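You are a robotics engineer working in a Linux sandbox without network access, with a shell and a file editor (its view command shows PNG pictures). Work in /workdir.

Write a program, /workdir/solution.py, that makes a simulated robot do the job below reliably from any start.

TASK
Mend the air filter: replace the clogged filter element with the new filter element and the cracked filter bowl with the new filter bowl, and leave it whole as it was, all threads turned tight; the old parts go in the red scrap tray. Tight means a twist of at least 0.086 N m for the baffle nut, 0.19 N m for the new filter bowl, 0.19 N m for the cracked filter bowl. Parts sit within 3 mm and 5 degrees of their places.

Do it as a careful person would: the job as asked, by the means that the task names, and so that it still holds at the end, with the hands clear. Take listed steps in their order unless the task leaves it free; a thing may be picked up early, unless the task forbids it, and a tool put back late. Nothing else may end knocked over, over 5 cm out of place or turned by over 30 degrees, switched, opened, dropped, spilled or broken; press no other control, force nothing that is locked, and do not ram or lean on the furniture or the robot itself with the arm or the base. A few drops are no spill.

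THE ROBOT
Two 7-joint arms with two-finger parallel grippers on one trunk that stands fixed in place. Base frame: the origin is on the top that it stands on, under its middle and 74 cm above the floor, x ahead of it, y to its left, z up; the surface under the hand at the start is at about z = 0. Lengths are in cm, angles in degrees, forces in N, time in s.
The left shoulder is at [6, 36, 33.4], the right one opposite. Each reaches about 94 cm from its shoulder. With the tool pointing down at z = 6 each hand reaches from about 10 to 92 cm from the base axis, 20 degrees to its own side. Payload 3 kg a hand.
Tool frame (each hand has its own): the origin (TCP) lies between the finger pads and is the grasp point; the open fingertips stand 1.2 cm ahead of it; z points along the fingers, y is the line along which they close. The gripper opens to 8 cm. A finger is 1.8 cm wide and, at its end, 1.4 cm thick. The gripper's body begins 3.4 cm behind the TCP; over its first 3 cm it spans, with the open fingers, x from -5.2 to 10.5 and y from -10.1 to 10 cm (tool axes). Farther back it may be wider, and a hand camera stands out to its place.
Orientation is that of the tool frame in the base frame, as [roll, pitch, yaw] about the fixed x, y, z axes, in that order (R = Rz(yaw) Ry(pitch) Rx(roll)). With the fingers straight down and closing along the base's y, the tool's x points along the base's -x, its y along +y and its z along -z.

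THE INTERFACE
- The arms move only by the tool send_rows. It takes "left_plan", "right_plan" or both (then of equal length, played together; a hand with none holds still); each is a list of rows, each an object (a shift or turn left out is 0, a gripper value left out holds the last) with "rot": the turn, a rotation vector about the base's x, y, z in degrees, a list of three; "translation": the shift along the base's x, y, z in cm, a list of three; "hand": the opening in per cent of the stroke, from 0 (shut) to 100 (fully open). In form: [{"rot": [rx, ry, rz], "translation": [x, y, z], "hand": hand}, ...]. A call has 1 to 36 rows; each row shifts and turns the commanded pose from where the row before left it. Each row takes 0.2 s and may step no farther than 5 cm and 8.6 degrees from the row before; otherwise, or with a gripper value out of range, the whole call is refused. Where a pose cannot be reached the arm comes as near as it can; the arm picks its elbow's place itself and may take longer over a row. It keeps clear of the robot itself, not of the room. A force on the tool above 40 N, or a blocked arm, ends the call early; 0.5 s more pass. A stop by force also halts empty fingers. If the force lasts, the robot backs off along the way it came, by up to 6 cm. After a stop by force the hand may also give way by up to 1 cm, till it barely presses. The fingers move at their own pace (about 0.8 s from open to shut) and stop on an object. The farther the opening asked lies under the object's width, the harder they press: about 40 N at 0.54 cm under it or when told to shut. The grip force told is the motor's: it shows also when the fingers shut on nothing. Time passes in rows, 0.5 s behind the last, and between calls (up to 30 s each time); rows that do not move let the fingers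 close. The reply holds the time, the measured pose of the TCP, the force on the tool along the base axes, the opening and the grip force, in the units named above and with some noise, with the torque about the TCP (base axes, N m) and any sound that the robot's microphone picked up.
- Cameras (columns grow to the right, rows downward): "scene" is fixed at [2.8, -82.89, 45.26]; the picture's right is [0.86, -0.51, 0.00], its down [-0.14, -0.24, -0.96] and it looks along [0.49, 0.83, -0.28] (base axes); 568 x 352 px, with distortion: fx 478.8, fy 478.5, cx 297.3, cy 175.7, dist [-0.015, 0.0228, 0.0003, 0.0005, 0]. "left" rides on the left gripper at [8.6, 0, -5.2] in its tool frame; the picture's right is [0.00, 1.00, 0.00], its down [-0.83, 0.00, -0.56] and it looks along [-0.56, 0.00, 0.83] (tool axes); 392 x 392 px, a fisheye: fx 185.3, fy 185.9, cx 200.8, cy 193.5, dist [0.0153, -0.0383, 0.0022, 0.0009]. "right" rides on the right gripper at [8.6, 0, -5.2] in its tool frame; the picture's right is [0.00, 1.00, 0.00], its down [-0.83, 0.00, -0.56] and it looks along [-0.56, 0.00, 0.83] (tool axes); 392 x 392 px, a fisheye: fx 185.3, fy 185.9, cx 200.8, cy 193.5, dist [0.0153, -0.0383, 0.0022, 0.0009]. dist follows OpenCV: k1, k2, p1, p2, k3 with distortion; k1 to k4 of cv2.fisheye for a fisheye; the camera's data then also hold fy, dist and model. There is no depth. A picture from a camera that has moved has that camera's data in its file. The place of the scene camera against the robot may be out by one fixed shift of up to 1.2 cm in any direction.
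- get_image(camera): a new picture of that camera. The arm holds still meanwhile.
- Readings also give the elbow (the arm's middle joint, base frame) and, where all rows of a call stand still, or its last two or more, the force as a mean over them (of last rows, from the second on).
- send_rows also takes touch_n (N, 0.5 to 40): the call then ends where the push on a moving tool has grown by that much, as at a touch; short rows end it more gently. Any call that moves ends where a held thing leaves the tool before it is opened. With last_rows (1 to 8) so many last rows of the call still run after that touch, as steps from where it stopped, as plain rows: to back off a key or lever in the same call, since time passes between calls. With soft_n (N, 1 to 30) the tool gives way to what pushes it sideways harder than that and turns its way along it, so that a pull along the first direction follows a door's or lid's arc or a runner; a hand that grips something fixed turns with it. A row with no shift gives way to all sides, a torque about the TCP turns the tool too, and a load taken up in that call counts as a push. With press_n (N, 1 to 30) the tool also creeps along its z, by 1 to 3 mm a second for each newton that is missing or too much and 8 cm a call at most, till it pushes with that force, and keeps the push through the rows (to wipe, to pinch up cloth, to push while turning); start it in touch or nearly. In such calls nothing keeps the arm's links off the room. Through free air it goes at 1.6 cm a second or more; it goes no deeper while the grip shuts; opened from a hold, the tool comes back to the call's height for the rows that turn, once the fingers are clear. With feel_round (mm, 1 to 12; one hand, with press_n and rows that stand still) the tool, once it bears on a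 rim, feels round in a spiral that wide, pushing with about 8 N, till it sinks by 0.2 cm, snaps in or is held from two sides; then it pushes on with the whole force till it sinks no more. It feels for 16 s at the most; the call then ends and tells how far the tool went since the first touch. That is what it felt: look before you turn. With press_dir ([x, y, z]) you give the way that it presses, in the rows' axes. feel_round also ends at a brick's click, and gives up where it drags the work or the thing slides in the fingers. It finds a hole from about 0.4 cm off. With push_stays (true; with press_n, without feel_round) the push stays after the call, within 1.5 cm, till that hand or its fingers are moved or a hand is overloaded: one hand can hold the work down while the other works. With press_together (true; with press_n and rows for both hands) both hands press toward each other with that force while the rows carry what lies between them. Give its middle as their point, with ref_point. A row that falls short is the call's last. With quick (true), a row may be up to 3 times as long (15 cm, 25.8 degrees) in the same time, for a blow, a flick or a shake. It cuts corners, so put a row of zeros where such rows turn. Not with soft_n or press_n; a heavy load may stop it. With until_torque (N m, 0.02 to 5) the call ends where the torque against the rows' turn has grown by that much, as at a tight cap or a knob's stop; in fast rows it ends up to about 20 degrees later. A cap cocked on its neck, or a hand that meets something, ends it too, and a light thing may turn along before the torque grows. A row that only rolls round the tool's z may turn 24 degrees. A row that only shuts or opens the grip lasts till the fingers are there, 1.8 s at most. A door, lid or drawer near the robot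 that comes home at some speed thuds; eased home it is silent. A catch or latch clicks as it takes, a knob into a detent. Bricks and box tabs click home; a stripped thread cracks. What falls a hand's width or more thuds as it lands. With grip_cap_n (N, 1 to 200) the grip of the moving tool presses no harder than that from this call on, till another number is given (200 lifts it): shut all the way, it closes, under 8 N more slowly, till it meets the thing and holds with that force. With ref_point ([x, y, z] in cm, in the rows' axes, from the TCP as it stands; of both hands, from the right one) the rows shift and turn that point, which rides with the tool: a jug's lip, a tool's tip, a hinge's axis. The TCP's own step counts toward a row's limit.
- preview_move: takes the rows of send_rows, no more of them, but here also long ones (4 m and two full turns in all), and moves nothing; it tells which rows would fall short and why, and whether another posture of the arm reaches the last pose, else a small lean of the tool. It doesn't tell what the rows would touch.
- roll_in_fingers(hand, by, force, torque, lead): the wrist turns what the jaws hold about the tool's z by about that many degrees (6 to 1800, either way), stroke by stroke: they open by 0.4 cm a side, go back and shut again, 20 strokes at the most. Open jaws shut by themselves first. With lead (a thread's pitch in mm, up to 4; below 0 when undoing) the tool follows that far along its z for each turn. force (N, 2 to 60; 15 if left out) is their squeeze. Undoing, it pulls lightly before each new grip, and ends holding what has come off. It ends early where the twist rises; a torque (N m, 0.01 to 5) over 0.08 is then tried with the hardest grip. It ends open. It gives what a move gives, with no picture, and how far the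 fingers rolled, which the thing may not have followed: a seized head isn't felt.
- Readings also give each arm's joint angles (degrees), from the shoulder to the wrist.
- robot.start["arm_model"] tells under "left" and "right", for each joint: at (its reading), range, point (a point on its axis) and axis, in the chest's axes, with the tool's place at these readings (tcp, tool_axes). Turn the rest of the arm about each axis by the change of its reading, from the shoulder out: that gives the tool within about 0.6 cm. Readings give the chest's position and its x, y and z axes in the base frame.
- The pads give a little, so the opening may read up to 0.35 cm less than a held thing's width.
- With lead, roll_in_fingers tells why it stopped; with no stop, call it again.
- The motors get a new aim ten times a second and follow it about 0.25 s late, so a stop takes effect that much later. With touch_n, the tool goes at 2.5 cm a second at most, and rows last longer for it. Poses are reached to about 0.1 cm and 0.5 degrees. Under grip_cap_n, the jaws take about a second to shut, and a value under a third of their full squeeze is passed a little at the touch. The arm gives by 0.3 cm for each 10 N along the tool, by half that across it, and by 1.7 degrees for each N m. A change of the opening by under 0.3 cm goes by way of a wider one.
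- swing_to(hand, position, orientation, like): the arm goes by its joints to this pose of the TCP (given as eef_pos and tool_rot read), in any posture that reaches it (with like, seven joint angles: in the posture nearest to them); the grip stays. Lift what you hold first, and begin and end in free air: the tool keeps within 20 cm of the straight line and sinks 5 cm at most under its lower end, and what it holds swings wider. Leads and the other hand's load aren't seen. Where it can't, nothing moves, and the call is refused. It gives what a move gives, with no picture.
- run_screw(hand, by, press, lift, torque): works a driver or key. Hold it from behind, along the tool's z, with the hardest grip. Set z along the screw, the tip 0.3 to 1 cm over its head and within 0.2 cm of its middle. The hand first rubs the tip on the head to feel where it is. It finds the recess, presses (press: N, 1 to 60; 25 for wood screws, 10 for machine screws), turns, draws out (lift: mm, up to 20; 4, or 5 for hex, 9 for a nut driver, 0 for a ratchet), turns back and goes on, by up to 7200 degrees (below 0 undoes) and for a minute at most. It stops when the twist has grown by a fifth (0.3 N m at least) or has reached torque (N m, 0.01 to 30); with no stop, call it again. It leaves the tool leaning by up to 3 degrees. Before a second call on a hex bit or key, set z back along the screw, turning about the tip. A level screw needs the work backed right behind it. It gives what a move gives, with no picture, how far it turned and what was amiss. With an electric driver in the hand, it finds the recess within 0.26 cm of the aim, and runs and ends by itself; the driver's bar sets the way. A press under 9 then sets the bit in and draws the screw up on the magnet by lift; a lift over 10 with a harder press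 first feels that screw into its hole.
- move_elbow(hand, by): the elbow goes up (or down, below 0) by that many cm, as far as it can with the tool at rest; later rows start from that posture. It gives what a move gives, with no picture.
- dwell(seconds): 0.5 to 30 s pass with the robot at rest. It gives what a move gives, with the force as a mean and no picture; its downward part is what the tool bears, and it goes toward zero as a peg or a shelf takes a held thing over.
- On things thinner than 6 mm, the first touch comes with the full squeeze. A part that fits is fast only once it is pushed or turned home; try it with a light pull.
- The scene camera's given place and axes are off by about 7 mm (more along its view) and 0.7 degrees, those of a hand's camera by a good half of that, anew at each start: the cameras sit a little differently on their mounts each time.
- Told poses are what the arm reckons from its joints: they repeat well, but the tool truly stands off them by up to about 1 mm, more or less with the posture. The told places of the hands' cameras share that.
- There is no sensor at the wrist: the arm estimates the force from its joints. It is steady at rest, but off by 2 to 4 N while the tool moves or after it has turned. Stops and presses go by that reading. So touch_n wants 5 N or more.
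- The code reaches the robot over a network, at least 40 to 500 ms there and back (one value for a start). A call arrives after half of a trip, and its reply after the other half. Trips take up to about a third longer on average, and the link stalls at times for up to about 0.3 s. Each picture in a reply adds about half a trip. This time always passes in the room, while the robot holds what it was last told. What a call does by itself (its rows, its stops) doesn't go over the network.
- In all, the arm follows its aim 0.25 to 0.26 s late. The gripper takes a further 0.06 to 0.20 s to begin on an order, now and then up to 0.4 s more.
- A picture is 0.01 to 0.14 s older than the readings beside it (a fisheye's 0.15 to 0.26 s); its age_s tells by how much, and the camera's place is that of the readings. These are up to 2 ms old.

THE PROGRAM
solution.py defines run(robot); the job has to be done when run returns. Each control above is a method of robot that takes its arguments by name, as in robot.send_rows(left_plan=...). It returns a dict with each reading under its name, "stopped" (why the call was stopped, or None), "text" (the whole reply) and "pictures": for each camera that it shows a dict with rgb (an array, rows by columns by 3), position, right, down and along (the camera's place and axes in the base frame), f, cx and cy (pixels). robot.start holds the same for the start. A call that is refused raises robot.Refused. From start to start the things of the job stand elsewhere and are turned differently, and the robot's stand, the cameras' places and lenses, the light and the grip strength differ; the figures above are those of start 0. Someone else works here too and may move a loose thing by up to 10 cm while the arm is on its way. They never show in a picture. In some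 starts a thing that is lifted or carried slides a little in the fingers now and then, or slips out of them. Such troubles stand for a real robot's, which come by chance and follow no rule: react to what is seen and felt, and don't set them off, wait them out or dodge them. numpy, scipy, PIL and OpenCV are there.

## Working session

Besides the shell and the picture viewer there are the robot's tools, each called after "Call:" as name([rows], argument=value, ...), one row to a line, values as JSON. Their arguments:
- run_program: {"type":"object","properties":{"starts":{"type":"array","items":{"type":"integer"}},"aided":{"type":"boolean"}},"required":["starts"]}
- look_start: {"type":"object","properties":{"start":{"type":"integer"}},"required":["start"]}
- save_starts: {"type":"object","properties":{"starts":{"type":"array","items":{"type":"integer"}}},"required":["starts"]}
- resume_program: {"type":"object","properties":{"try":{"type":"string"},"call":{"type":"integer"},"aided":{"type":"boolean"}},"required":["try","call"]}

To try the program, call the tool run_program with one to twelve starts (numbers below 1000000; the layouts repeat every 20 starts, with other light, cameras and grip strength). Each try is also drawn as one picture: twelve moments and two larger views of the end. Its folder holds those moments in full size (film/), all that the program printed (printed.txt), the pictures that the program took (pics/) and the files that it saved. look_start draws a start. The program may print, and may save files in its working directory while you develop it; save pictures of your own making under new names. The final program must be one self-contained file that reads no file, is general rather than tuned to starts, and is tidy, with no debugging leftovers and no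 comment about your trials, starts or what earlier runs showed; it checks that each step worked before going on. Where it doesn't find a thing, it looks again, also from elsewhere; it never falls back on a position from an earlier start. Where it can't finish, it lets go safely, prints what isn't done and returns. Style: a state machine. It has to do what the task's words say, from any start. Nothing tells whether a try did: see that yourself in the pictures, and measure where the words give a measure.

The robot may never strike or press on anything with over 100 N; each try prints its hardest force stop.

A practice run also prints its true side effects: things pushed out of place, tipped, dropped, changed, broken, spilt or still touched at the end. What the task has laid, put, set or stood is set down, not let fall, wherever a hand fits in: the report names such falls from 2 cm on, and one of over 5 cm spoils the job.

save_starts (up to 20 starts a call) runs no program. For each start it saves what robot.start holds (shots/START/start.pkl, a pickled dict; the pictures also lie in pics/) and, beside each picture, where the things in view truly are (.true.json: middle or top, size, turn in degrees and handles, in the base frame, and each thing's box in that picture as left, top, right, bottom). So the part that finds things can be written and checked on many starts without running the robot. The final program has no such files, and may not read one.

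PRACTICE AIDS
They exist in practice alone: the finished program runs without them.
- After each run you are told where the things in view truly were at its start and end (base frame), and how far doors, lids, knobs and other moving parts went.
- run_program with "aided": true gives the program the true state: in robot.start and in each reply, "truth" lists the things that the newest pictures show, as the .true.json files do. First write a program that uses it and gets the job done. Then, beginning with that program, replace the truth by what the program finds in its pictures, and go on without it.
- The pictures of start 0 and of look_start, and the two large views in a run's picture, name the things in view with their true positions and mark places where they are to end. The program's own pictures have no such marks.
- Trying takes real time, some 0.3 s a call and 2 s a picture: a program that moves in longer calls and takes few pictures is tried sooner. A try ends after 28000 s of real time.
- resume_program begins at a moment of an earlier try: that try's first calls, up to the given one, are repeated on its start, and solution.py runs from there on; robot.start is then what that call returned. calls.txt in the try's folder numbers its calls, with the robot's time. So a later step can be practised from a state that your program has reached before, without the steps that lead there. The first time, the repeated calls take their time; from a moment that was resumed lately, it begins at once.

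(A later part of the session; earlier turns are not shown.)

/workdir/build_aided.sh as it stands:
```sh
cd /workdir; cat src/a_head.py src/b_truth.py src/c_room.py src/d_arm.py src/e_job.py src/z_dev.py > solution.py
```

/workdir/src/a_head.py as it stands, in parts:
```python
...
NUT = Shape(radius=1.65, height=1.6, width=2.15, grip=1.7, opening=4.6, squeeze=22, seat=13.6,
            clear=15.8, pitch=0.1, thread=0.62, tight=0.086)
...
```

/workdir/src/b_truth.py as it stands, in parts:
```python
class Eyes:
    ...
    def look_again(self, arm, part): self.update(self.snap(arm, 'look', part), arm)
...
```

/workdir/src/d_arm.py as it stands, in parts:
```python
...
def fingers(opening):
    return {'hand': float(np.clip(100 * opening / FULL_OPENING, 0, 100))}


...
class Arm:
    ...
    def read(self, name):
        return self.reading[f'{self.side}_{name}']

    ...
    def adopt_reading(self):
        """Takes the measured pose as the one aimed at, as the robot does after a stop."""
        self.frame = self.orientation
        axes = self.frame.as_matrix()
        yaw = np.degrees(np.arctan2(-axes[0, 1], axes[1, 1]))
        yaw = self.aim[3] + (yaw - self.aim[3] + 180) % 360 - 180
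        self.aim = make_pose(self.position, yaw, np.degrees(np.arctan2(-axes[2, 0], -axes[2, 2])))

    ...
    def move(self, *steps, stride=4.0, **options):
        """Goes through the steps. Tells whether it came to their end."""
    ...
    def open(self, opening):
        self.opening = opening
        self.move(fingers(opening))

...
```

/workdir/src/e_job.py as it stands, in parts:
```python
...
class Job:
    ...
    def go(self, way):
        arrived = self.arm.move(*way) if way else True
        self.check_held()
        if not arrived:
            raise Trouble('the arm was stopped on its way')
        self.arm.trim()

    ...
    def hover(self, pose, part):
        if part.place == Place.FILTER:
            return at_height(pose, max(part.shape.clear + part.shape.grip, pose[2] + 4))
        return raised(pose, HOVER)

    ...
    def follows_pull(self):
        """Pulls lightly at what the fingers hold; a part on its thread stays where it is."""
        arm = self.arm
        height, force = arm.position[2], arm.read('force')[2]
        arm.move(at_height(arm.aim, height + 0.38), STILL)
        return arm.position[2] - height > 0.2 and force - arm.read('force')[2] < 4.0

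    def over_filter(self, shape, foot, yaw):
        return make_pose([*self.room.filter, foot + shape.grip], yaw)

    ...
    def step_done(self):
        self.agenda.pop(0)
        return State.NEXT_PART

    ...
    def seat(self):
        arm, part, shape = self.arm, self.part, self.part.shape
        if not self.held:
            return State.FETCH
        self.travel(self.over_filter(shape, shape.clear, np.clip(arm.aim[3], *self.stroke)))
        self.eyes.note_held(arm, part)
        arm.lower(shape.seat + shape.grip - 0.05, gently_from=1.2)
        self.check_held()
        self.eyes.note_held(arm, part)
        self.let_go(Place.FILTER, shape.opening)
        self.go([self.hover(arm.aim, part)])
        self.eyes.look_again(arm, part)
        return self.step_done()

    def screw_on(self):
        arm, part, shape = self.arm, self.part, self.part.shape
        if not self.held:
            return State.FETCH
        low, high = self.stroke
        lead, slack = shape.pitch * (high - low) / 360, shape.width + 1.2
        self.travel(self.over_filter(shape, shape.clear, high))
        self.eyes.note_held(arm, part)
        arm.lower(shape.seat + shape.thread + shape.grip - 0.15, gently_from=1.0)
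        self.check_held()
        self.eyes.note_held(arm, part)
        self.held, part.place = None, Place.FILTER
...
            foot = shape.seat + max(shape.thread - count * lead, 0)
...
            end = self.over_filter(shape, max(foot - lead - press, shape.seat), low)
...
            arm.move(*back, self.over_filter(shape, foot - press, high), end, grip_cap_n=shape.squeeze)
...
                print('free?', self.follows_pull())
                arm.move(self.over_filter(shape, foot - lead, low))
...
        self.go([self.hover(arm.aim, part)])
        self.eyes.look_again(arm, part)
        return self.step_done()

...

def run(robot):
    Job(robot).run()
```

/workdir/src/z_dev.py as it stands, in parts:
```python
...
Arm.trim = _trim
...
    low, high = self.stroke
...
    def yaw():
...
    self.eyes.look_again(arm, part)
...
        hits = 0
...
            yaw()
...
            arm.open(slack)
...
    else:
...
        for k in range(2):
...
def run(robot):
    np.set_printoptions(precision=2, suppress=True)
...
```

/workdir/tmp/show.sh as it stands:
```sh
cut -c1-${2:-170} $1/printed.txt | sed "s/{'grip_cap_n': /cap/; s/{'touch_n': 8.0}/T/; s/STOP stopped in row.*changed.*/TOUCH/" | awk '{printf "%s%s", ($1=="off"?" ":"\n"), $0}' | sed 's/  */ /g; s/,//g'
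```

```bash
cd /workdir; sh tmp/show.sh runs/018_start1 | sed -n '46,300p'
```

```text
 44 85.9 r n2 [25.71 -6.43 13.04] yaw 90 F [0.9 -0.7 -0.5] Tz -0.07 w 5.6 0.0 off [ 0.01 -0.02 -0.06]
 45 PIC p009 look cracked filter bowl [25.7 -6.5 4.7] yaw 2.0 tilt 0 z [0.4 9.0]
== unscrew baffle nut cpu 1
 46 87.7 r n1 [25.71 -6.41 13.08] yaw 90 F [1.0 -1.0 -0.3] Tz -0.11 w 3.31 0.0 off [0.01 0. 0. ]
 48 91.4 r n14 [27.1 21.04 19.28] yaw -0 F [2.8 3.3 1.5] Tz 0.32 w 3.31 0.1 off [ 0.05 0.02 -0.02]
 49 PIC p010 look baffle nut [27.0 21.0 14.4] yaw -90.0 tilt 0 z [13.6 15.2]
 50 93.8 r n7 [27.06 21.05 16.14] yaw -0 F [-1.0 -0.2 -3.4] Tz 0.06 w 3.31 0.1 T 
 51 95.7 r n6 [27.08 21.05 15.25] yaw -0 F [0.5 1.9 -0.3] Tz -0.06 w 3.31 0.1 T 
 52 99.5 r n10 [27.0 20.98 15.32] yaw 180 F [-1.8 -3.0 -0.7] Tz -0.63 w 2.12 36.6 cap36} 
 53 105.8 r n19 [26.99 20.99 15.47] yaw 180 F [-2.9 -2.2 1.5] Tz -0.62 w 2.12 27.6 cap30} 
 54 111.5 r n19 [27.04 20.99 15.44] yaw -180 F [-1.1 -6.8 1.8] Tz -0.53 w 2.12 27.2 cap30} 
 55 117.2 r n19 [27.07 21.0 15.55] yaw -180 F [-0.6 -5.2 1.4] Tz -0.62 w 2.12 28.4 cap30} 
 56 122.9 r n19 [27.03 21.0 15.59] yaw -180 F [-1.5 -3.5 1.0] Tz -0.83 w 2.12 27.6 cap30} 
 57 128.6 r n19 [27.01 20.99 15.61] yaw -180 F [-3.3 -3.3 1.3] Tz -0.5 w 2.12 27.7 cap30} 
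 58 134.5 r n19 [27.12 21.0 15.64] yaw -180 F [-0.5 -7.6 1.6] Tz -0.66 w 2.12 27.4 cap30} 
 59 140.2 r n19 [27.03 20.98 15.67] yaw -180 F [-2.9 -2.5 -0.3] Tz -0.6 w 2.12 28.1 cap30} 
 60 146.0 r n19 [27.05 20.99 15.75] yaw -180 F [-3.2 -3.6 0.0] Tz -0.65 w 2.12 26.9 cap30} 
 61 147.1 r n2 [27.05 20.99 15.75] yaw -180 F [-2.0 0.2 -9.5] Tz -0.62 w 2.12 26.7 
 62 153.1 r n19 [27.1 20.99 15.8] yaw -180 F [-0.5 -6.1 0.0] Tz -0.53 w 2.12 28.2 cap30} 
 63 154.2 r n2 [27.09 20.99 15.84] yaw -180 F [0.9 -2.9 -10.0] Tz -0.59 w 2.12 27.6 
 64 160.3 r n19 [27.06 20.99 15.87] yaw -180 F [-2.8 -5.3 0.7] Tz -0.64 w 2.12 28.5 cap30} 
 65 161.4 r n2 [27.06 20.99 15.87] yaw -180 F [-1.5 -0.7 -8.7] Tz -0.65 w 2.12 28.5 
 66 167.3 r n19 [27.05 20.98 15.92] yaw -180 F [-2.1 -3.6 1.1] Tz -0.66 w 2.12 28.5 cap30} 
 67 168.4 r n2 [27.05 20.98 15.93] yaw -180 F [-0.8 -0.1 -8.5] Tz -0.67 w 2.12 28.5 
 68 174.1 r n19 [27.03 20.99 15.96] yaw -180 F [-1.7 -3.5 2.0] Tz -0.59 w 2.12 28.8 cap30} 
 69 175.2 r n2 [27.07 20.98 16.31] yaw -180 F [-1.7 -3.6 1.5] Tz -0.54 w 2.12 28.7 
== set_aside baffle nut cpu 1
 70 PIC p011 held baffle nut [27.0 21.0 15.4] yaw 94.0 tilt 0 z [14.6 16.2] INHAND [-0.07 0.02 -0.91]
 71 176.8 r n3 [27.02 20.99 17.31] yaw -180 F [-2.2 -4.0 2.0] Tz -0.64 w 2.12 28.8 
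 72 177.7 r n1 [27.04 21.04 20.38] yaw -180 F [-1.3 -4.0 -0.8] Tz -0.73 w 2.12 28.8 off [-0.01 0.02 0.04]
 74 182.0 r n16 [45.98 -6.01 5.68] yaw 90 F [-1.9 -2.2 0.6] Tz -0.27 w 2.12 28.9 off [-0.02 -0.01 -0.02]
 75 PIC p012 put baffle nut [45.9 -6.0 4.8] yaw 4.0 tilt 0 z [4.0 5.6] INHAND [-0.08 0.01 -0.88]
 76 184.4 r n7 [45.97 -5.99 2.47] yaw 90 F [1.1 0.3 0.0] Tz -0.13 w 2.12 28.0 T 
 77 186.3 r n6 [45.99 -6.05 1.69] yaw 90 F [0.9 -1.8 -0.2] Tz -0.02 w 2.12 28.4 T 
 78 187.4 r n1 [45.99 -6.05 1.68] yaw 90 F [0.9 -1.9 -0.3] Tz -0.01 w 4.61 0.1 
 79 188.6 r n2 [45.91 -6.01 8.58] yaw 90 F [1.2 -0.2 -0.2] Tz 0.02 w 4.61 0.0 off [-0.08 -0.01 -0.07]
 80 PIC p013 look baffle nut [45.9 -6.0 0.8] yaw 4.0 tilt 0 z [0.0 1.6]
== scrap clogged filter element cpu 1
 82 193.1 r n13 [27.09 21.06 18.06] yaw 90 F [0.2 0.0 1.3] Tz 0.02 w 5.22 0.1 off [ 0.04 0.04 -0.04]
 83 196.0 r n11 [27.03 21.01 12.86] yaw 90 F [-1.2 -2.2 -0.6] Tz -0.07 w 5.22 0.1 T 
 84 198.7 r n2 [27.02 21.0 12.83] yaw 90 F [-1.2 -2.2 -0.4] Tz -0.03 w 2.58 14.5 cap15} 
 85 PIC p014 held clogged filter element [27.0 21.0 12.0] yaw -90.0 tilt 0 z [10.4 13.6] INHAND [-0.02 0. -0.83]
 86 200.3 r n3 [27.13 21.07 13.89] yaw 90 F [-1.9 -0.5 -1.1] Tz -0.01 w 2.58 14.8 
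 87 201.4 r n2 [27.07 20.98 18.19] yaw 90 F [-1.3 -0.8 -1.4] Tz -0.05 w 2.58 14.8 off [ 0. -0.05 0.09]
 89 205.6 r n14 [28.76 -14.53 6.8] yaw 105 F [-2.2 -0.8 -0.5] Tz -0.13 w 2.58 14.4 off [ 0.01 -0.03 -0. ]
 90 PIC p015 put clogged filter element [28.7 -14.5 6.0] yaw -75.0 tilt 0 z [4.4 7.6] INHAND [-0.06 0.03 -0.8 ]
 91 208.0 r n7 [28.74 -14.57 3.49] yaw 105 F [-0.2 0.4 -0.2] Tz 0.18 w 2.58 14.8 T 
 92 210.2 r n6 [28.75 -14.53 2.77] yaw 105 F [1.4 -0.8 -0.5] Tz -0.21 w 2.58 14.4 T TOUCH
 93 211.3 r n1 [28.75 -14.53 2.76] yaw 105 F [1.2 -0.9 -1.2] Tz -0.23 w 3.77 0.1 
 94 213.2 r n2 [28.77 -14.49 9.74] yaw 105 F [2.2 -2.0 -1.2] Tz -0.15 w 3.77 0.1 off [ 0.02 0.02 -0.03]
 95 PIC p016 look clogged filter element [28.7 -14.6 2.0] yaw -75.0 tilt 0 z [0.4 3.6]
== seat new filter element cpu 1
== fetch new filter element cpu 1
 97 217.1 r n12 [27.25 5.02 9.4] yaw 45 F [2.5 -1.3 -0.8] Tz 0.07 w 5.19 0.0 off [0.05 0.02 0. ]
 98 PIC p017 look new filter element [27.2 5.0 1.6] yaw 61.0 tilt 0 z [0.0 3.2]
 99 218.3 r n1 [27.24 5.0 9.4] yaw 45 F [2.3 -0.8 -1.0] Tz 0.1 w 5.19 0.0 off [0.04 0. 0. ]
 100 221.8 r n14 [27.17 5.04 2.4] yaw 45 F [-0.2 0.9 1.5] Tz -0.01 w 5.19 0.1 T 
 101 224.5 r n2 [27.18 5.04 2.41] yaw 45 F [-0.4 0.7 1.4] Tz -0.08 w 2.55 14.2 cap15} 
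 102 PIC p018 held new filter element [27.2 5.0 1.6] yaw 61.0 tilt 0 z [0.0 3.2] INHAND [ 0.02 -0.04 -0.81]
 103 226.1 r n3 [27.17 5.0 3.4] yaw 45 F [-0.6 0.0 -0.1] Tz 0.01 w 2.55 14.4 
 104 227.2 r n2 [27.17 5.01 9.42] yaw 45 F [0.5 -0.1 -1.2] Tz -0.05 w 2.55 13.8 off [-0.04 0.01 0.02]
 106 229.8 r n8 [44.01 -16.01 6.44] yaw 90 F [-2.6 -0.3 1.4] Tz -0.17 w 2.55 14.2 off [ 0.01 -0.01 0.04]
 107 PIC p019 put new filter element [44.0 -16.1 5.6] yaw 106.0 tilt 0 z [4.0 7.2] INHAND [-0.01 -0.09 -0.84]
 108 232.2 r n7 [44.0 -16.0 3.13] yaw 90 F [1.0 1.5 -1.3] Tz 0.06 w 2.55 13.9 T 
 109 234.2 r n6 [43.99 -16.0 2.41] yaw 90 F [0.3 -0.2 0.7] Tz -0.07 w 2.55 13.6 T 
 110 235.2 r n1 [43.99 -15.99 2.3] yaw 90 F [0.2 -0.2 0.9] Tz -0.12 w 5.16 0.1 
 111 236.3 r n2 [43.96 -16.03 9.34] yaw 90 F [-1.0 -1.5 0.1] Tz -0.11 w 5.16 0.0 off [-0.04 -0.03 -0.01]
 112 PIC p020 look new filter element [44.0 -16.0 1.6] yaw 106.0 tilt 0 z [0.0 3.2]
== fetch new filter element cpu 2
 114 238.2 r n3 [43.92 -15.96 9.39] yaw 90 F [-0.9 -0.7 0.6] Tz -0.04 w 5.16 0.1 off [-0.08 0.04 -0.01]
 115 PIC p021 look new filter element [44.0 -16.0 1.6] yaw 106.0 tilt 0 z [0.0 3.2]
 116 239.3 r n1 [44.03 -15.97 9.4] yaw 90 F [-0.6 -0.8 0.2] Tz -0.09 w 5.16 0.1 off [0.03 0.03 0. ]
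 117 242.8 r n14 [44.02 -15.94 2.37] yaw 90 F [1.5 0.0 0.1] Tz 0.07 w 5.16 0.1 T 
 118 245.6 r n2 [44.01 -15.94 2.36] yaw 90 F [1.4 0.0 0.1] Tz 0.05 w 2.55 14.2 cap15} 
 119 247.7 r n5 [44.07 -16.03 2.37] yaw -180 F [0.2 -0.7 -1.4] Tz -0.08 w 5.16 0.1 
 120 250.3 r n2 [44.06 -16.03 2.41] yaw -180 F [0.7 -1.2 -0.9] Tz -0.17 w 2.55 14.1 cap15} 
 121 PIC p022 held new filter element [44.0 -16.0 1.6] yaw 106.0 tilt 0 z [0.0 3.2] INHAND [-0.06 0.03 -0.81]
 122 251.9 r n3 [44.06 -16.0 3.4] yaw -180 F [1.1 0.5 -1.2] Tz -0.12 w 2.55 14.1 
 123 253.1 r n2 [44.01 -15.97 9.4] yaw -180 F [-0.8 -2.9 -0.9] Tz -0.19 w 2.55 13.9 off [-0. 0.02 0. ]
== seat new filter element cpu 2
 125 257.0 r n15 [27.03 21.07 18.09] yaw -180 F [-1.8 -1.3 1.7] Tz -0.19 w 2.55 14.4 off [-0.02 0.05 -0.01]
 126 PIC p023 held new filter element [27.0 21.1 17.3] yaw 106.0 tilt 0 z [15.7 18.9] INHAND [-0.03 0.03 -0.79]
 127 259.8 r n9 [27.02 21.03 13.94] yaw -180 F [1.4 -0.4 -1.6] Tz 0.04 w 2.55 14.6 T 
 128 262.1 r n8 [27.07 21.02 12.79] yaw -180 F [-0.9 -1.2 1.1] Tz 0.04 w 2.55 14.2 T 
 129 PIC p024 held new filter element [27.0 21.0 12.0] yaw 106.0 tilt 0 z [10.4 13.6] INHAND [-0.07 -0.02 -0.79]
 130 263.6 r n1 [27.06 21.01 12.75] yaw -180 F [-0.6 0.1 -0.2] Tz 0.02 w 5.16 0.1 
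 131 264.8 r n2 [27.08 20.97 18.1] yaw -180 F [0.3 -0.4 0.1] Tz 0.0 w 5.16 0.0 off [ 0.04 -0.07 0. ]
 132 PIC p025 look new filter element [27.0 21.0 12.0] yaw 106.0 tilt 0 z [10.4 13.6]
== screw_on baffle nut cpu 2
== fetch baffle nut cpu 2
 134 269.5 r n16 [45.87 -6.05 8.69] yaw 90 F [2.4 1.6 -0.6] Tz 0.22 w 4.55 0.0 off [-0.03 -0.05 -0.01]
 135 PIC p026 look baffle nut [45.9 -6.0 0.8] yaw 4.0 tilt 0 z [0.0 1.6]
 136 270.7 r n1 [45.88 -5.95 8.68] yaw 90 F [2.4 1.1 -0.9] Tz 0.1 w 4.55 0.2 off [-0.02 0.05 -0.01]
 137 274.2 r n14 [45.95 -5.96 1.7] yaw 90 F [-1.8 0.7 0.7] Tz 0.0 w 4.55 0.1 T 
 138 276.3 r n2 [45.95 -5.96 1.71] yaw 90 F [-1.9 0.8 1.0] Tz 0.02 w 2.15 20.8 cap22} 
 139 278.2 r n5 [45.94 -6.02 1.68] yaw -180 F [-1.9 0.3 -2.0] Tz -0.09 w 4.64 0.0 
 140 280.3 r n2 [45.92 -5.99 1.67] yaw 180 F [-3.2 -0.5 -1.1] Tz -0.03 w 2.12 22.1 cap22} 
 141 PIC p027 held baffle nut [46.0 -6.0 0.8] yaw 4.0 tilt 0 z [0.0 1.6] INHAND [ 0.08 -0.01 -0.87]
 142 281.9 r n3 [45.91 -6.0 2.72] yaw 180 F [-3.0 0.5 -0.1] Tz -0.14 w 2.12 22.0 
 143 283.0 r n2 [45.89 -6.02 8.74] yaw 180 F [-1.1 -0.9 0.0] Tz 0.02 w 2.12 21.5 off [-0. -0.04 0.04]
== screw_on baffle nut cpu 2
 145 286.5 r n13 [27.07 21.01 17.5] yaw 180 F [0.3 -0.4 -0.2] Tz -0.02 w 2.12 21.7 off [ 0.02 -0.01 -0. ]
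 146 PIC p028 held baffle nut [27.1 21.0 16.6] yaw 4.0 tilt 0 z [15.8 17.4] INHAND [ 0.03 -0.01 -0.9 ]
 147 287.9 r n2 [27.08 21.05 16.74] yaw 180 F [-0.5 -0.1 -0.1] Tz 0.01 w 2.12 21.5 T 
 148 290.2 r n7 [27.04 21.05 16.13] yaw 180 F [-0.2 -1.2 1.3] Tz -0.09 w 2.12 22.0 T TOUCH
 149 PIC p029 held baffle nut [27.0 21.1 15.3] yaw 4.0 tilt 0 z [14.5 16.1] INHAND [-0.04 0.05 -0.83]
 150 293.0 r n9 [27.01 20.98 15.82] yaw 0 F [-1.9 -1.0 4.0] Tz 0.47 w 2.12 21.6 cap22} 
 151 294.1 r n2 [27.01 20.98 15.82] yaw 0 F [-1.2 1.6 -9.6] Tz 0.45 w 2.12 22.2 
free? False
 152 295.0 r n1 [27.01 20.98 15.82] yaw 0 F [-3.0 -1.5 -3.1] Tz 0.47 w 2.12 21.8 
 153 297.4 r n1 [27.01 20.98 15.82] yaw 0 F [1.5 2.3 0.2] Tz 0.41 w 3.33 0.1 
 154 303.0 r n19 [26.89 20.99 15.79] yaw 0 F [-3.6 -1.7 4.1] Tz 0.4 w 2.15 20.3 cap22} 
 155 304.1 r n2 [26.89 20.99 15.79] yaw 0 F [-0.7 2.8 -7.4] Tz 0.45 w 2.15 20.5 
free? False
 156 305.0 r n1 [26.89 20.99 15.79] yaw 0 F [-2.3 0.2 -0.1] Tz 0.45 w 2.15 21.0 
 157 306.5 r n1 [26.9 20.99 15.79] yaw 0 F [0.8 4.8 -0.7] Tz 0.43 w 3.33 0.0 
 158 312.0 r n19 [26.91 20.99 15.74] yaw -0 F [0.1 -0.3 0.6] Tz 0.54 w 2.15 18.9 cap22} 
 159 313.1 r n2 [26.91 20.99 15.74] yaw 0 F [0.6 0.9 -6.5] Tz 0.55 w 2.15 19.5 
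free? False
 160 314.0 r n1 [26.91 20.99 15.74] yaw 0 F [-1.0 -1.5 0.7] Tz 0.58 w 2.15 19.2 
 161 316.0 r n1 [26.91 20.99 15.74] yaw 0 F [3.0 3.2 0.6] Tz 0.62 w 3.33 0.0 
 162 321.6 r n19 [26.93 20.98 15.67] yaw 0 F [-2.4 -1.3 2.7] Tz 0.47 w 2.12 20.5 cap22} 
 163 322.5 r n1 [26.93 20.98 15.67] yaw 0 F [-2.4 -1.6 3.0] Tz 0.48 w 2.12 20.7 
 164 324.0 r n1 [26.92 20.98 15.67] yaw 0 F [0.9 4.1 1.0] Tz 0.55 w 3.33 0.0 
 165 324.9 r n1 [26.92 20.98 15.67] yaw 0 F [1.0 4.2 0.9] Tz 0.53 w 3.33 0.1 
 166 330.4 r n19 [26.95 20.97 15.62] yaw -0 F [-2.5 0.7 2.6] Tz 0.46 w 2.12 20.4 cap22} 
 167 331.3 r n1 [26.95 20.97 15.62] yaw -0 F [-2.5 0.4 2.8] Tz 0.45 w 2.12 20.8 
 168 333.3 r n1 [26.95 20.97 15.62] yaw -0 F [-0.7 4.1 2.5] Tz 0.51 w 3.33 0.1 
 169 334.2 r n1 [26.95 20.97 15.62] yaw -0 F [-0.7 4.1 2.5] Tz 0.5 w 3.33 0.1 
 170 339.8 r n19 [26.92 20.97 15.64] yaw 0 F [-3.5 -1.3 2.4] Tz 0.43 w 2.12 20.0 cap22} 
 171 340.7 r n1 [26.92 20.97 15.64] yaw 0 F [-3.6 -1.1 2.9] Tz 0.4 w 2.12 20.6 
 172 342.2 r n1 [26.92 20.97 15.63] yaw 0 F [0.3 5.3 1.1] Tz 0.45 w 3.33 0.0 
 173 343.1 r n1 [26.92 20.97 15.64] yaw 0 F [0.3 5.1 1.2] Tz 0.47 w 3.33 0.1 
 174 348.6 r n19 [26.96 20.98 15.55] yaw -0 F [0.0 0.0 1.0] Tz 0.41 w 2.12 19.5 cap22} 
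 175 349.5 r n1 [26.96 20.98 15.55] yaw -0 F [-0.2 -0.3 1.1] Tz 0.44 w 2.12 19.2 
 176 351.2 r n1 [26.96 20.98 15.56] yaw -0 F [1.4 3.4 0.6] Tz 0.5 w 3.33 0.1 
 177 352.1 r n1 [26.96 20.98 15.55] yaw -0 F [1.7 3.8 0.5] Tz 0.5 w 3.33 0.0 
 178 357.7 r n19 [26.99 20.98 15.54] yaw 0 F [-0.5 0.8 1.2] Tz 0.42 w 2.12 21.2 cap22} 
 179 358.6 r n1 [26.99 20.98 15.54] yaw 0 F [-0.4 0.7 0.8] Tz 0.44 w 2.12 20.7 
 180 359.7 r n1 [27.07 21.06 15.55] yaw 0 F [1.3 4.6 0.4] Tz 0.56 w 3.33 0.0 
 181 360.6 r n1 [27.07 21.05 15.55] yaw 0 F [1.6 4.8 0.5] Tz 0.53 w 3.33 0.1 
 182 366.1 r n19 [26.93 20.99 15.45] yaw 0 F [-1.9 -2.8 3.5] Tz 0.51 w 2.12 20.6 cap22} 
 183 367.0 r n1 [26.93 20.99 15.45] yaw 0 F [-1.6 -2.7 3.0] Tz 0.52 w 2.12 20.2 
 184 369.0 r n1 [26.93 20.99 15.45] yaw 0 F [1.1 4.1 1.5] Tz 0.52 w 3.33 0.1 
 185 369.9 r n1 [26.93 20.99 15.45] yaw 0 F [1.3 4.2 1.6] Tz 0.5 w 3.33 0.1 
 186 375.6 r n19 [26.96 20.99 15.44] yaw -0 F [-0.1 0.7 0.9] Tz 0.46 w 2.12 20.2 cap22} 
 187 376.5 r n1 [26.96 20.99 15.44] yaw -0 F [0.0 1.1 0.5] Tz 0.42 w 2.12 20.2 
 188 378.1 r n1 [26.96 20.99 15.44] yaw -0 F [2.1 5.1 0.3] Tz 0.42 w 3.33 0.0 
 189 379.0 r n1 [26.96 20.99 15.44] yaw -0 F [2.1 5.1 0.3] Tz 0.43 w 3.33 0.1 
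 190 384.5 r n19 [26.89 20.99 15.38] yaw 0 F [-3.1 -3.3 2.9] Tz 0.36 w 2.12 19.6 cap22} 
 191 385.4 r n1 [26.89 20.99 15.38] yaw 0 F [-2.8 -2.4 2.9] Tz 0.39 w 2.12 19.8 
 192 386.9 r n1 [26.89 20.99 15.38] yaw 0 F [0.4 3.0 1.6] Tz 0.43 w 3.33 0.1 
 193 387.8 r n1 [26.89 20.99 15.38] yaw 0 F [0.4 3.2 1.7] Tz 0.41 w 3.33 0.1 
 194 393.4 r n19 [26.91 20.99 15.34] yaw 0 F [0.7 0.9 0.5] Tz 0.33 w 2.12 20.1 cap22} 
 195 394.2 r n1 [26.91 20.99 15.34] yaw 0 F [0.9 1.1 0.4] Tz 0.33 w 2.12 20.3 
 196 396.3 r n1 [26.91 20.99 15.34] yaw 0 F [2.5 4.8 -0.5] Tz 0.35 w 3.33 0.1 
 197 397.2 r n1 [26.91 20.99 15.34] yaw 0 F [2.5 4.8 -0.4] Tz 0.35 w 3.33 0.0 
 198 402.7 r n19 [27.1 20.98 15.33] yaw -0 F [1.9 -1.9 2.9] Tz 0.58 w 2.12 19.8 cap22} 
 199 403.6 r n1 [27.1 20.98 15.33] yaw -0 F [2.2 -0.5 1.5] Tz 0.51 w 2.12 20.0 
 200 405.5 r n1 [27.1 20.98 15.33] yaw -0 F [1.0 2.9 1.0] Tz 0.42 w 3.31 0.0 
 201 406.4 r n1 [27.1 20.98 15.32] yaw -0 F [1.0 3.1 1.1] Tz 0.42 w 3.31 0.0 
 202 412.0 r n19 [27.11 20.99 15.34] yaw -0 F [1.2 -1.1 3.4] Tz 0.44 w 2.12 19.7 cap22} 
 203 412.9 r n1 [27.11 20.98 15.34] yaw -0 F [2.1 0.5 0.6] Tz 0.45 w 2.12 19.3 
 204 414.0 r n1 [27.02 21.08 15.31] yaw 0 F [1.6 3.6 0.6] Tz 0.47 w 3.31 0.1 
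 205 414.9 r n1 [27.03 21.08 15.32] yaw 0 F [1.6 3.8 0.6] Tz 0.47 w 3.31 0.1 
 206 420.5 r n19 [27.11 20.98 15.33] yaw 0 F [2.6 1.1 2.0] Tz 0.57 w 2.12 19.8 cap22} 
 207 421.4 r n1 [27.11 20.98 15.33] yaw 0 F [3.4 1.6 1.3] Tz 0.52 w 2.12 20.1 
 208 422.5 r n1 [27.03 21.06 15.31] yaw -0 F [1.8 4.5 1.5] Tz 0.45 w 3.31 0.1 
 209 423.4 r n1 [27.03 21.06 15.32] yaw 0 F [1.8 4.4 1.6] Tz 0.43 w 3.31 0.1 
 210 429.0 r n19 [27.09 20.96 15.35] yaw 0 F [3.5 1.4 2.0] Tz 0.48 w 2.12 20.1 cap22} 
 211 429.9 r n1 [27.09 20.96 15.35] yaw -0 F [4.7 1.8 1.0] Tz 0.51 w 2.12 20.0 
 212 432.0 r n1 [27.09 20.96 15.35] yaw -0 F [2.7 3.9 1.1] Tz 0.47 w 3.31 0.2 
 213 432.9 r n1 [27.09 20.96 15.35] yaw -0 F [2.5 3.9 1.1] Tz 0.47 w 3.31 0.1 
 214 438.3 r n19 [27.07 20.96 15.37] yaw -0 F [4.9 1.0 0.5] Tz 0.52 w 2.12 19.7 cap22} 
 215 439.2 r n1 [27.07 20.96 15.37] yaw -0 F [5.6 2.2 0.4] Tz 0.51 w 2.12 19.0 
 216 440.3 r n1 [27.01 21.06 15.34] yaw 0 F [2.0 3.2 0.9] Tz 0.5 w 3.31 0.0 
 217 441.2 r n1 [27.01 21.06 15.34] yaw 0 F [1.5 3.4 0.7] Tz 0.5 w 3.31 0.1 
 218 442.1 r n1 [27.04 21.05 19.29] yaw 0 F [0.7 4.2 1.4] Tz 0.47 w 3.31 0.2 off [-0.01 0.03 -0.01]
 219 PIC p030 look baffle nut [27.0 21.0 14.4] yaw -23.0 tilt 0 z [13.6 15.2]
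== screw_on new filter bowl cpu 2
== fetch new filter bowl cpu 2
 221 448.1 r n21 [36.55 12.42 12.71] yaw 135 F [-3.7 0.4 0.0] Tz -0.06 w 7.02 0.1 off [ 0.05 0.02 -0.04]
 222 PIC p031 look new filter bowl [36.5 12.4 4.3] yaw -98.0 tilt 0 z [0.0 8.6]
 223 449.3 r n1 [36.53 12.42 12.74] yaw 135 F [-3.2 0.2 0.0] Tz 0.0 w 7.02 0.1 off [0.03 0.02 0.01]
 224 452.8 r n14 [36.51 12.36 5.75] yaw 135 F [3.1 0.0 -0.5] Tz 0.03 w 7.02 0.0 T 
 225 455.1 r n2 [36.5 12.36 5.75] yaw 135 F [3.1 0.0 -0.7] Tz -0.01 w 4.38 21.6 cap22} 
 226 PIC p032 held new filter bowl [36.5 12.4 4.3] yaw -98.0 tilt 0 z [0.0 8.6] INHAND [ 0. 0.04 -1.45]
 227 456.7 r n3 [36.49 12.43 6.76] yaw 135 F [2.5 0.2 -1.3] Tz -0.06 w 4.38 21.9 
 228 457.8 r n2 [36.47 12.34 12.73] yaw 135 F [1.9 0.6 -0.2] Tz 0.12 w 4.38 22.3 off [-0.04 -0.07 -0.02]
 230 460.3 r n7 [38.03 5.95 9.77] yaw 90 F [1.8 0.5 -0.9] Tz 0.16 w 4.38 22.0 off [ 0.03 -0.05 0.02]
 231 PIC p033 put new filter bowl [38.0 6.0 8.3] yaw -143.0 tilt 0 z [4.0 12.6] INHAND [-0.03 0.05 -1.47]
 232 462.7 r n7 [37.98 6.04 6.46] yaw 90 F [0.1 1.7 0.6] Tz 0.1 w 4.38 21.7 T 
 233 464.6 r n6 [37.96 6.06 5.74] yaw 90 F [-0.7 0.6 1.7] Tz -0.11 w 4.38 21.7 T 
 234 465.9 r n1 [37.96 6.06 5.64] yaw 90 F [0.0 0.6 1.1] Tz -0.09 w 6.99 0.1 
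 235 467.0 r n2 [37.99 6.0 12.61] yaw 90 F [2.4 -1.0 -0.6] Tz -0.12 w 6.99 0.0 off [-0.02 0.02 -0.09]
 236 PIC p034 look new filter bowl [38.0 6.1 4.3] yaw -143.0 tilt 0 z [0.0 8.6]
== fetch new filter bowl cpu 2
 238 468.8 r n3 [38.02 6.13 12.77] yaw 90 F [0.8 -1.7 -0.3] Tz -0.19 w 6.99 0.0 off [0.02 0.03 0.02]
 239 PIC p035 look new filter bowl [38.0 6.1 4.3] yaw -143.0 tilt 0 z [0.0 8.6]
 240 470.0 r n1 [38.01 6.12 12.77] yaw 90 F [1.0 -1.7 -0.4] Tz -0.19 w 6.99 0.1 off [0.01 0.02 0.02]
 241 473.7 r n15 [37.98 6.17 5.78] yaw 90 F [0.8 0.2 2.6] Tz 0.13 w 6.99 0.1 T 
 242 475.8 r n2 [37.98 6.17 5.78] yaw 90 F [0.7 0.4 2.7] Tz 0.05 w 4.38 22.1 cap22} 
 243 477.9 r n5 [37.97 6.13 5.78] yaw -180 F [-1.9 0.2 -1.1] Tz -0.11 w 6.99 0.0 
 244 480.0 r n2 [38.02 6.09 5.76] yaw -180 F [-1.6 0.4 -1.1] Tz 0.01 w 4.38 21.6 cap22} 
 245 PIC p036 held new filter bowl [38.0 6.1 4.3] yaw -143.0 tilt 0 z [0.0 8.6] INHAND [-0.02 0.01 -1.46]
 246 481.6 r n3 [38.0 6.11 6.77] yaw -180 F [-0.3 0.1 0.8] Tz -0.13 w 4.38 22.0 
 247 482.7 r n2 [37.93 6.09 12.78] yaw -180 F [0.6 -0.7 -0.5] Tz -0.17 w 4.38 22.2 off [-0.07 -0.02 0.03]
== screw_on new filter bowl cpu 2
 249 485.2 r n8 [27.02 21.03 22.13] yaw -180 F [-1.2 -1.3 -0.7] Tz 0.0 w 4.38 21.9 off [-0.03 0.01 -0.02]
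 250 PIC p037 held new filter bowl [27.0 21.1 20.6] yaw -143.0 tilt 0 z [16.3 24.9] INHAND [-0.02 0.07 -1.53]
 251 488.6 r n12 [27.08 21.06 16.22] yaw -180 F [0.2 2.0 0.3] Tz -0.09 w 4.38 21.8 T 
 252 490.9 r n7 [27.02 20.98 15.29] yaw -180 F [-0.5 -0.5 1.0] Tz -0.03 w 4.38 21.5 T STOP stopped in row 7 (right hand): the force on the tool change
 253 PIC p038 held new filter bowl [27.0 21.0 13.8] yaw -142.0 tilt 0 z [9.5 18.1] INHAND [-0.02 0.02 -1.49]
 254 493.8 r n9 [26.98 20.99 15.22] yaw 0 F [-0.7 0.1 1.0] Tz 0.53 w 4.38 21.8 cap22} 
 255 494.9 r n2 [26.98 20.99 15.22] yaw 0 F [-0.1 2.6 -12.0] Tz 0.54 w 4.38 22.0 
free? False
 256 495.8 r n1 [26.99 20.99 15.22] yaw 0 F [-2.7 -1.4 -1.5] Tz 0.58 w 4.38 21.5 
 257 497.7 r n1 [27.0 21.0 15.24] yaw 0 F [1.6 4.4 -0.9] Tz 0.55 w 5.57 0.0 
 258 503.2 r n19 [26.94 20.95 15.11] yaw 0 F [0.1 -2.3 2.4] Tz 0.34 w 4.38 20.5 cap22} 
 259 504.3 r n2 [26.94 20.95 15.11] yaw 0 F [0.8 -0.1 -10.8] Tz 0.38 w 4.38 21.4 
free? False
 260 505.2 r n1 [26.94 20.95 15.11] yaw 0 F [-1.3 -3.8 -0.1] Tz 0.34 w 4.38 21.4 
 261 507.7 r n1 [26.94 20.95 15.11] yaw 0 F [2.7 2.5 0.0] Tz 0.52 w 5.57 0.1 
 262 513.2 r n19 [26.95 20.98 14.99] yaw -0 F [-0.1 -0.2 -1.2] Tz 0.39 w 4.38 20.7 cap22} 
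 263 514.3 r n2 [26.95 20.98 14.99] yaw -0 F [0.5 1.5 -11.7] Tz 0.41 w 4.38 21.1 
free? False
 264 515.2 r n1 [26.95 20.98 14.99] yaw -0 F [-1.5 -2.1 -1.3] Tz 0.4 w 4.38 21.2 
 265 517.6 r n1 [26.95 20.98 14.99] yaw -0 F [2.4 3.5 -1.1] Tz 0.44 w 5.57 0.1 
 266 523.3 r n19 [26.95 20.98 14.94] yaw -0 F [2.5 0.5 0.5] Tz 0.5 w 4.38 21.1 cap22} 
 267 524.2 r n1 [26.95 20.98 14.94] yaw -0 F [2.5 0.7 0.3] Tz 0.49 w 4.38 21.1 
 268 525.3 r n1 [27.03 21.06 14.93] yaw 0 F [3.6 3.7 0.3] Tz 0.52 w 5.57 0.1 
 269 526.2 r n1 [27.02 21.06 14.93] yaw 0 F [3.6 3.7 0.1] Tz 0.5 w 5.57 0.1 
 270 531.7 r n19 [26.98 20.98 14.8] yaw 1 F [-0.3 -2.7 0.5] Tz 0.7 w 4.38 22.1 cap22} 
 271 532.6 r n1 [26.98 20.98 14.8] yaw 1 F [-0.1 -2.6 0.4] Tz 0.77 w 4.38 22.3 
 272 534.6 r n1 [26.98 20.98 14.8] yaw 1 F [2.3 0.7 -0.4] Tz 0.47 w 5.57 0.0 
 273 535.5 r n1 [26.97 20.98 14.8] yaw 1 F [2.2 0.7 -0.4] Tz 0.5 w 5.57 0.0 
 274 540.0 r n19 [27.06 20.92 14.8] yaw 147 F [0.9 -0.9 -0.6] Tz 0.22 w 4.38 21.6 cap22} STOP stopped in row 14 (right hand): the force on the tool passe
 275 540.9 r n1 [27.06 20.92 14.8] yaw 147 F [0.5 -0.7 -0.7] Tz 0.27 w 4.38 22.5 
 276 542.2 r n1 [27.05 20.93 14.8] yaw 146 F [-0.5 0.2 -0.8] Tz 0.1 w 5.57 0.0 
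 277 543.1 r n1 [27.05 20.93 14.8] yaw 146 F [-0.4 0.1 -0.9] Tz 0.12 w 5.57 0.0 
 278 549.0 r n25 [27.13 20.82 14.76] yaw 128 F [0.8 -2.5 -1.0] Tz 0.29 w 4.41 22.6 cap22} STOP stopped in row 21 (right hand): the force on the tool pass
 279 549.9 r n1 [27.13 20.82 14.76] yaw 128 F [1.0 -1.6 -1.4] Tz 0.27 w 4.41 22.6 
 280 551.0 r n1 [27.13 20.82 14.75] yaw 128 F [0.5 -1.6 -0.9] Tz 0.05 w 5.6 0.1 
 281 551.9 r n1 [27.13 20.82 14.76] yaw 128 F [0.6 -1.8 -1.0] Tz 0.06 w 5.6 0.0 
 282 559.4 r n29 [27.16 20.96 14.81] yaw -0 F [3.4 0.2 0.3] Tz 0.89 w 4.38 20.7 cap22} 
 283 560.3 r n1 [27.16 20.96 14.81] yaw -0 F [3.5 0.6 -0.3] Tz 0.83 w 4.38 21.5 
 284 561.4 r n1 [27.04 21.02 14.74] yaw -0 F [2.3 3.0 -1.0] Tz 0.62 w 5.57 0.0 
 285 562.3 r n1 [27.04 21.02 14.74] yaw -0 F [2.5 3.1 -1.0] Tz 0.59 w 5.57 0.0 
 286 566.8 r n19 [27.22 20.82 14.74] yaw 147 F [-0.4 -0.7 -1.2] Tz 0.17 w 4.38 20.3 cap22} STOP stopped in row 14 (right hand): the force on the tool pas
 287 567.7 r n1 [27.22 20.82 14.74] yaw 147 F [-0.5 -0.2 -1.1] Tz 0.15 w 4.38 20.8 
 288 569.3 r n1 [27.21 20.83 14.75] yaw 147 F [-0.8 -0.3 -0.7] Tz 0.03 w 5.57 0.0 
 289 570.2 r n1 [27.21 20.83 14.75] yaw 147 F [-0.7 -0.4 -0.9] Tz 0.03 w 5.57 0.0 
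 290 578.7 r n32 [27.16 20.98 14.8] yaw 0 F [3.3 1.7 -0.2] Tz 0.76 w 4.38 21.2 cap22} 
 291 579.6 r n1 [27.16 20.98 14.8] yaw 0 F [3.2 1.7 0.2] Tz 0.74 w 4.38 21.7 
 292 580.9 r n1 [27.09 21.06 14.82] yaw -1 F [1.5 2.9 0.1] Tz 0.44 w 5.57 0.0 
```

```bash
cd /workdir; python3 - <<'E'
s=open('src/e_job.py').read()
a=s.index("        for count in range(int(shape.thread / lead) + 5):"); b=s.index("        self.go([self.hover(arm.aim, part)])\n        self.eyes.look_again(arm, part)\n        return self.step_done()\n\n    def search")
s=s[:a]+"""        for count in range(int((shape.thread / shape.pitch - 0.4) * 360 / (high - low))):
            foot = shape.seat + max(shape.thread - count * lead, 0)
            press = 0.12 if count < 1 else 0.0
            end = self.over_filter(shape, max(foot - lead - press, shape.seat), low)
            back = [fingers(slack), self.over_filter(shape, foot, high), fingers(0)] if count else []
            arm.move(*back, self.over_filter(shape, foot - press, high), end, grip_cap_n=shape.squeeze)
            if count < 1:
                print('free?', self.follows_pull())
                arm.move(self.over_filter(shape, foot - lead, low))
        self.tighten(part)
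"""+s[b:]
open('src/e_job.py','w').write(s)
s=open('src/z_dev.py').read()
s=s.replace("def run(robot):","""def _tighten(self, part):
    arm, shape = self.arm, part.shape
    low, high = self.stroke
    slack = shape.width + 1.2
    T = 0.15 if shape is NUT else 0.3
    def yaw():
        print('      TRUE', [(t['centre'], t['yaw']) for t in arm.reading.get('truth', []) if t['name'] == part.name], arm.read('tool_rot'))
    z = shape.seat + 0.02
    arm.move(fingers(slack), self.over_filter(shape, z + 0.04, high))
    self.eyes.look_again(arm, part)
    if int(self.robot.start['left_eef_pos'][0] * 100) % 2:
        print('METHOD until')
        hits = 0
        for k in range(9):
            arm.move(fingers(slack), self.over_filter(shape, z, high - 30), self.over_filter(shape, z, high - 36), fingers(0), grip_cap_n=30)
            yaw()
            y0 = arm.aim[3]
            steps = [self.over_filter(shape, z, y0 - 5 * j) for j in range(1, 19 if not hits else 6)]
            ok = arm.move(*steps, until_torque=T)
            print('      turned', y0 - arm.aim[3]); yaw()
            arm.open(slack)
            hits += not ok
            if hits >= 3: break
    else:
        print('METHOD roll')
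        arm.move(self.over_filter(shape, z + 0.04, high - 60))
        for k in range(2):
            arm.reading = self.robot.roll_in_fingers(hand=arm.side, by=400, force=22, torque=T, lead=shape.pitch * 10)
            arm.adopt_reading(); yaw()
        arm.move(fingers(slack), self.over_filter(shape, z, high - 60))
    print('EXTRA')
    for cap in (22, 30, 60):
        arm.move(self.over_filter(shape, z, high - 60), fingers(0), grip_cap_n=cap)
        arm.move(*[self.over_filter(shape, z, high - 60 - 4 * j) for j in range(1, 7 if shape is NUT else 4)])
        yaw(); arm.open(slack); yaw()
Job.tighten = _tighten
def run(robot):""")
open('src/z_dev.py','w').write(s)
E
sh build_aided.sh; python3 -c "
import pickle
for s in range(20): print(s,int(pickle.load(open(f'shots/{s}/start.pkl','rb'))['left_eef_pos'][0]*100)%2,end='; ')"
```

```text
0 1; 1 0; 2 0; 3 0; 4 0; 5 1; 6 0; 7 1; 8 0; 9 0; 10 0; 11 1; 12 1; 13 0; 14 1; 15 1; 16 0; 17 0; 18 0; 19 0; 
```

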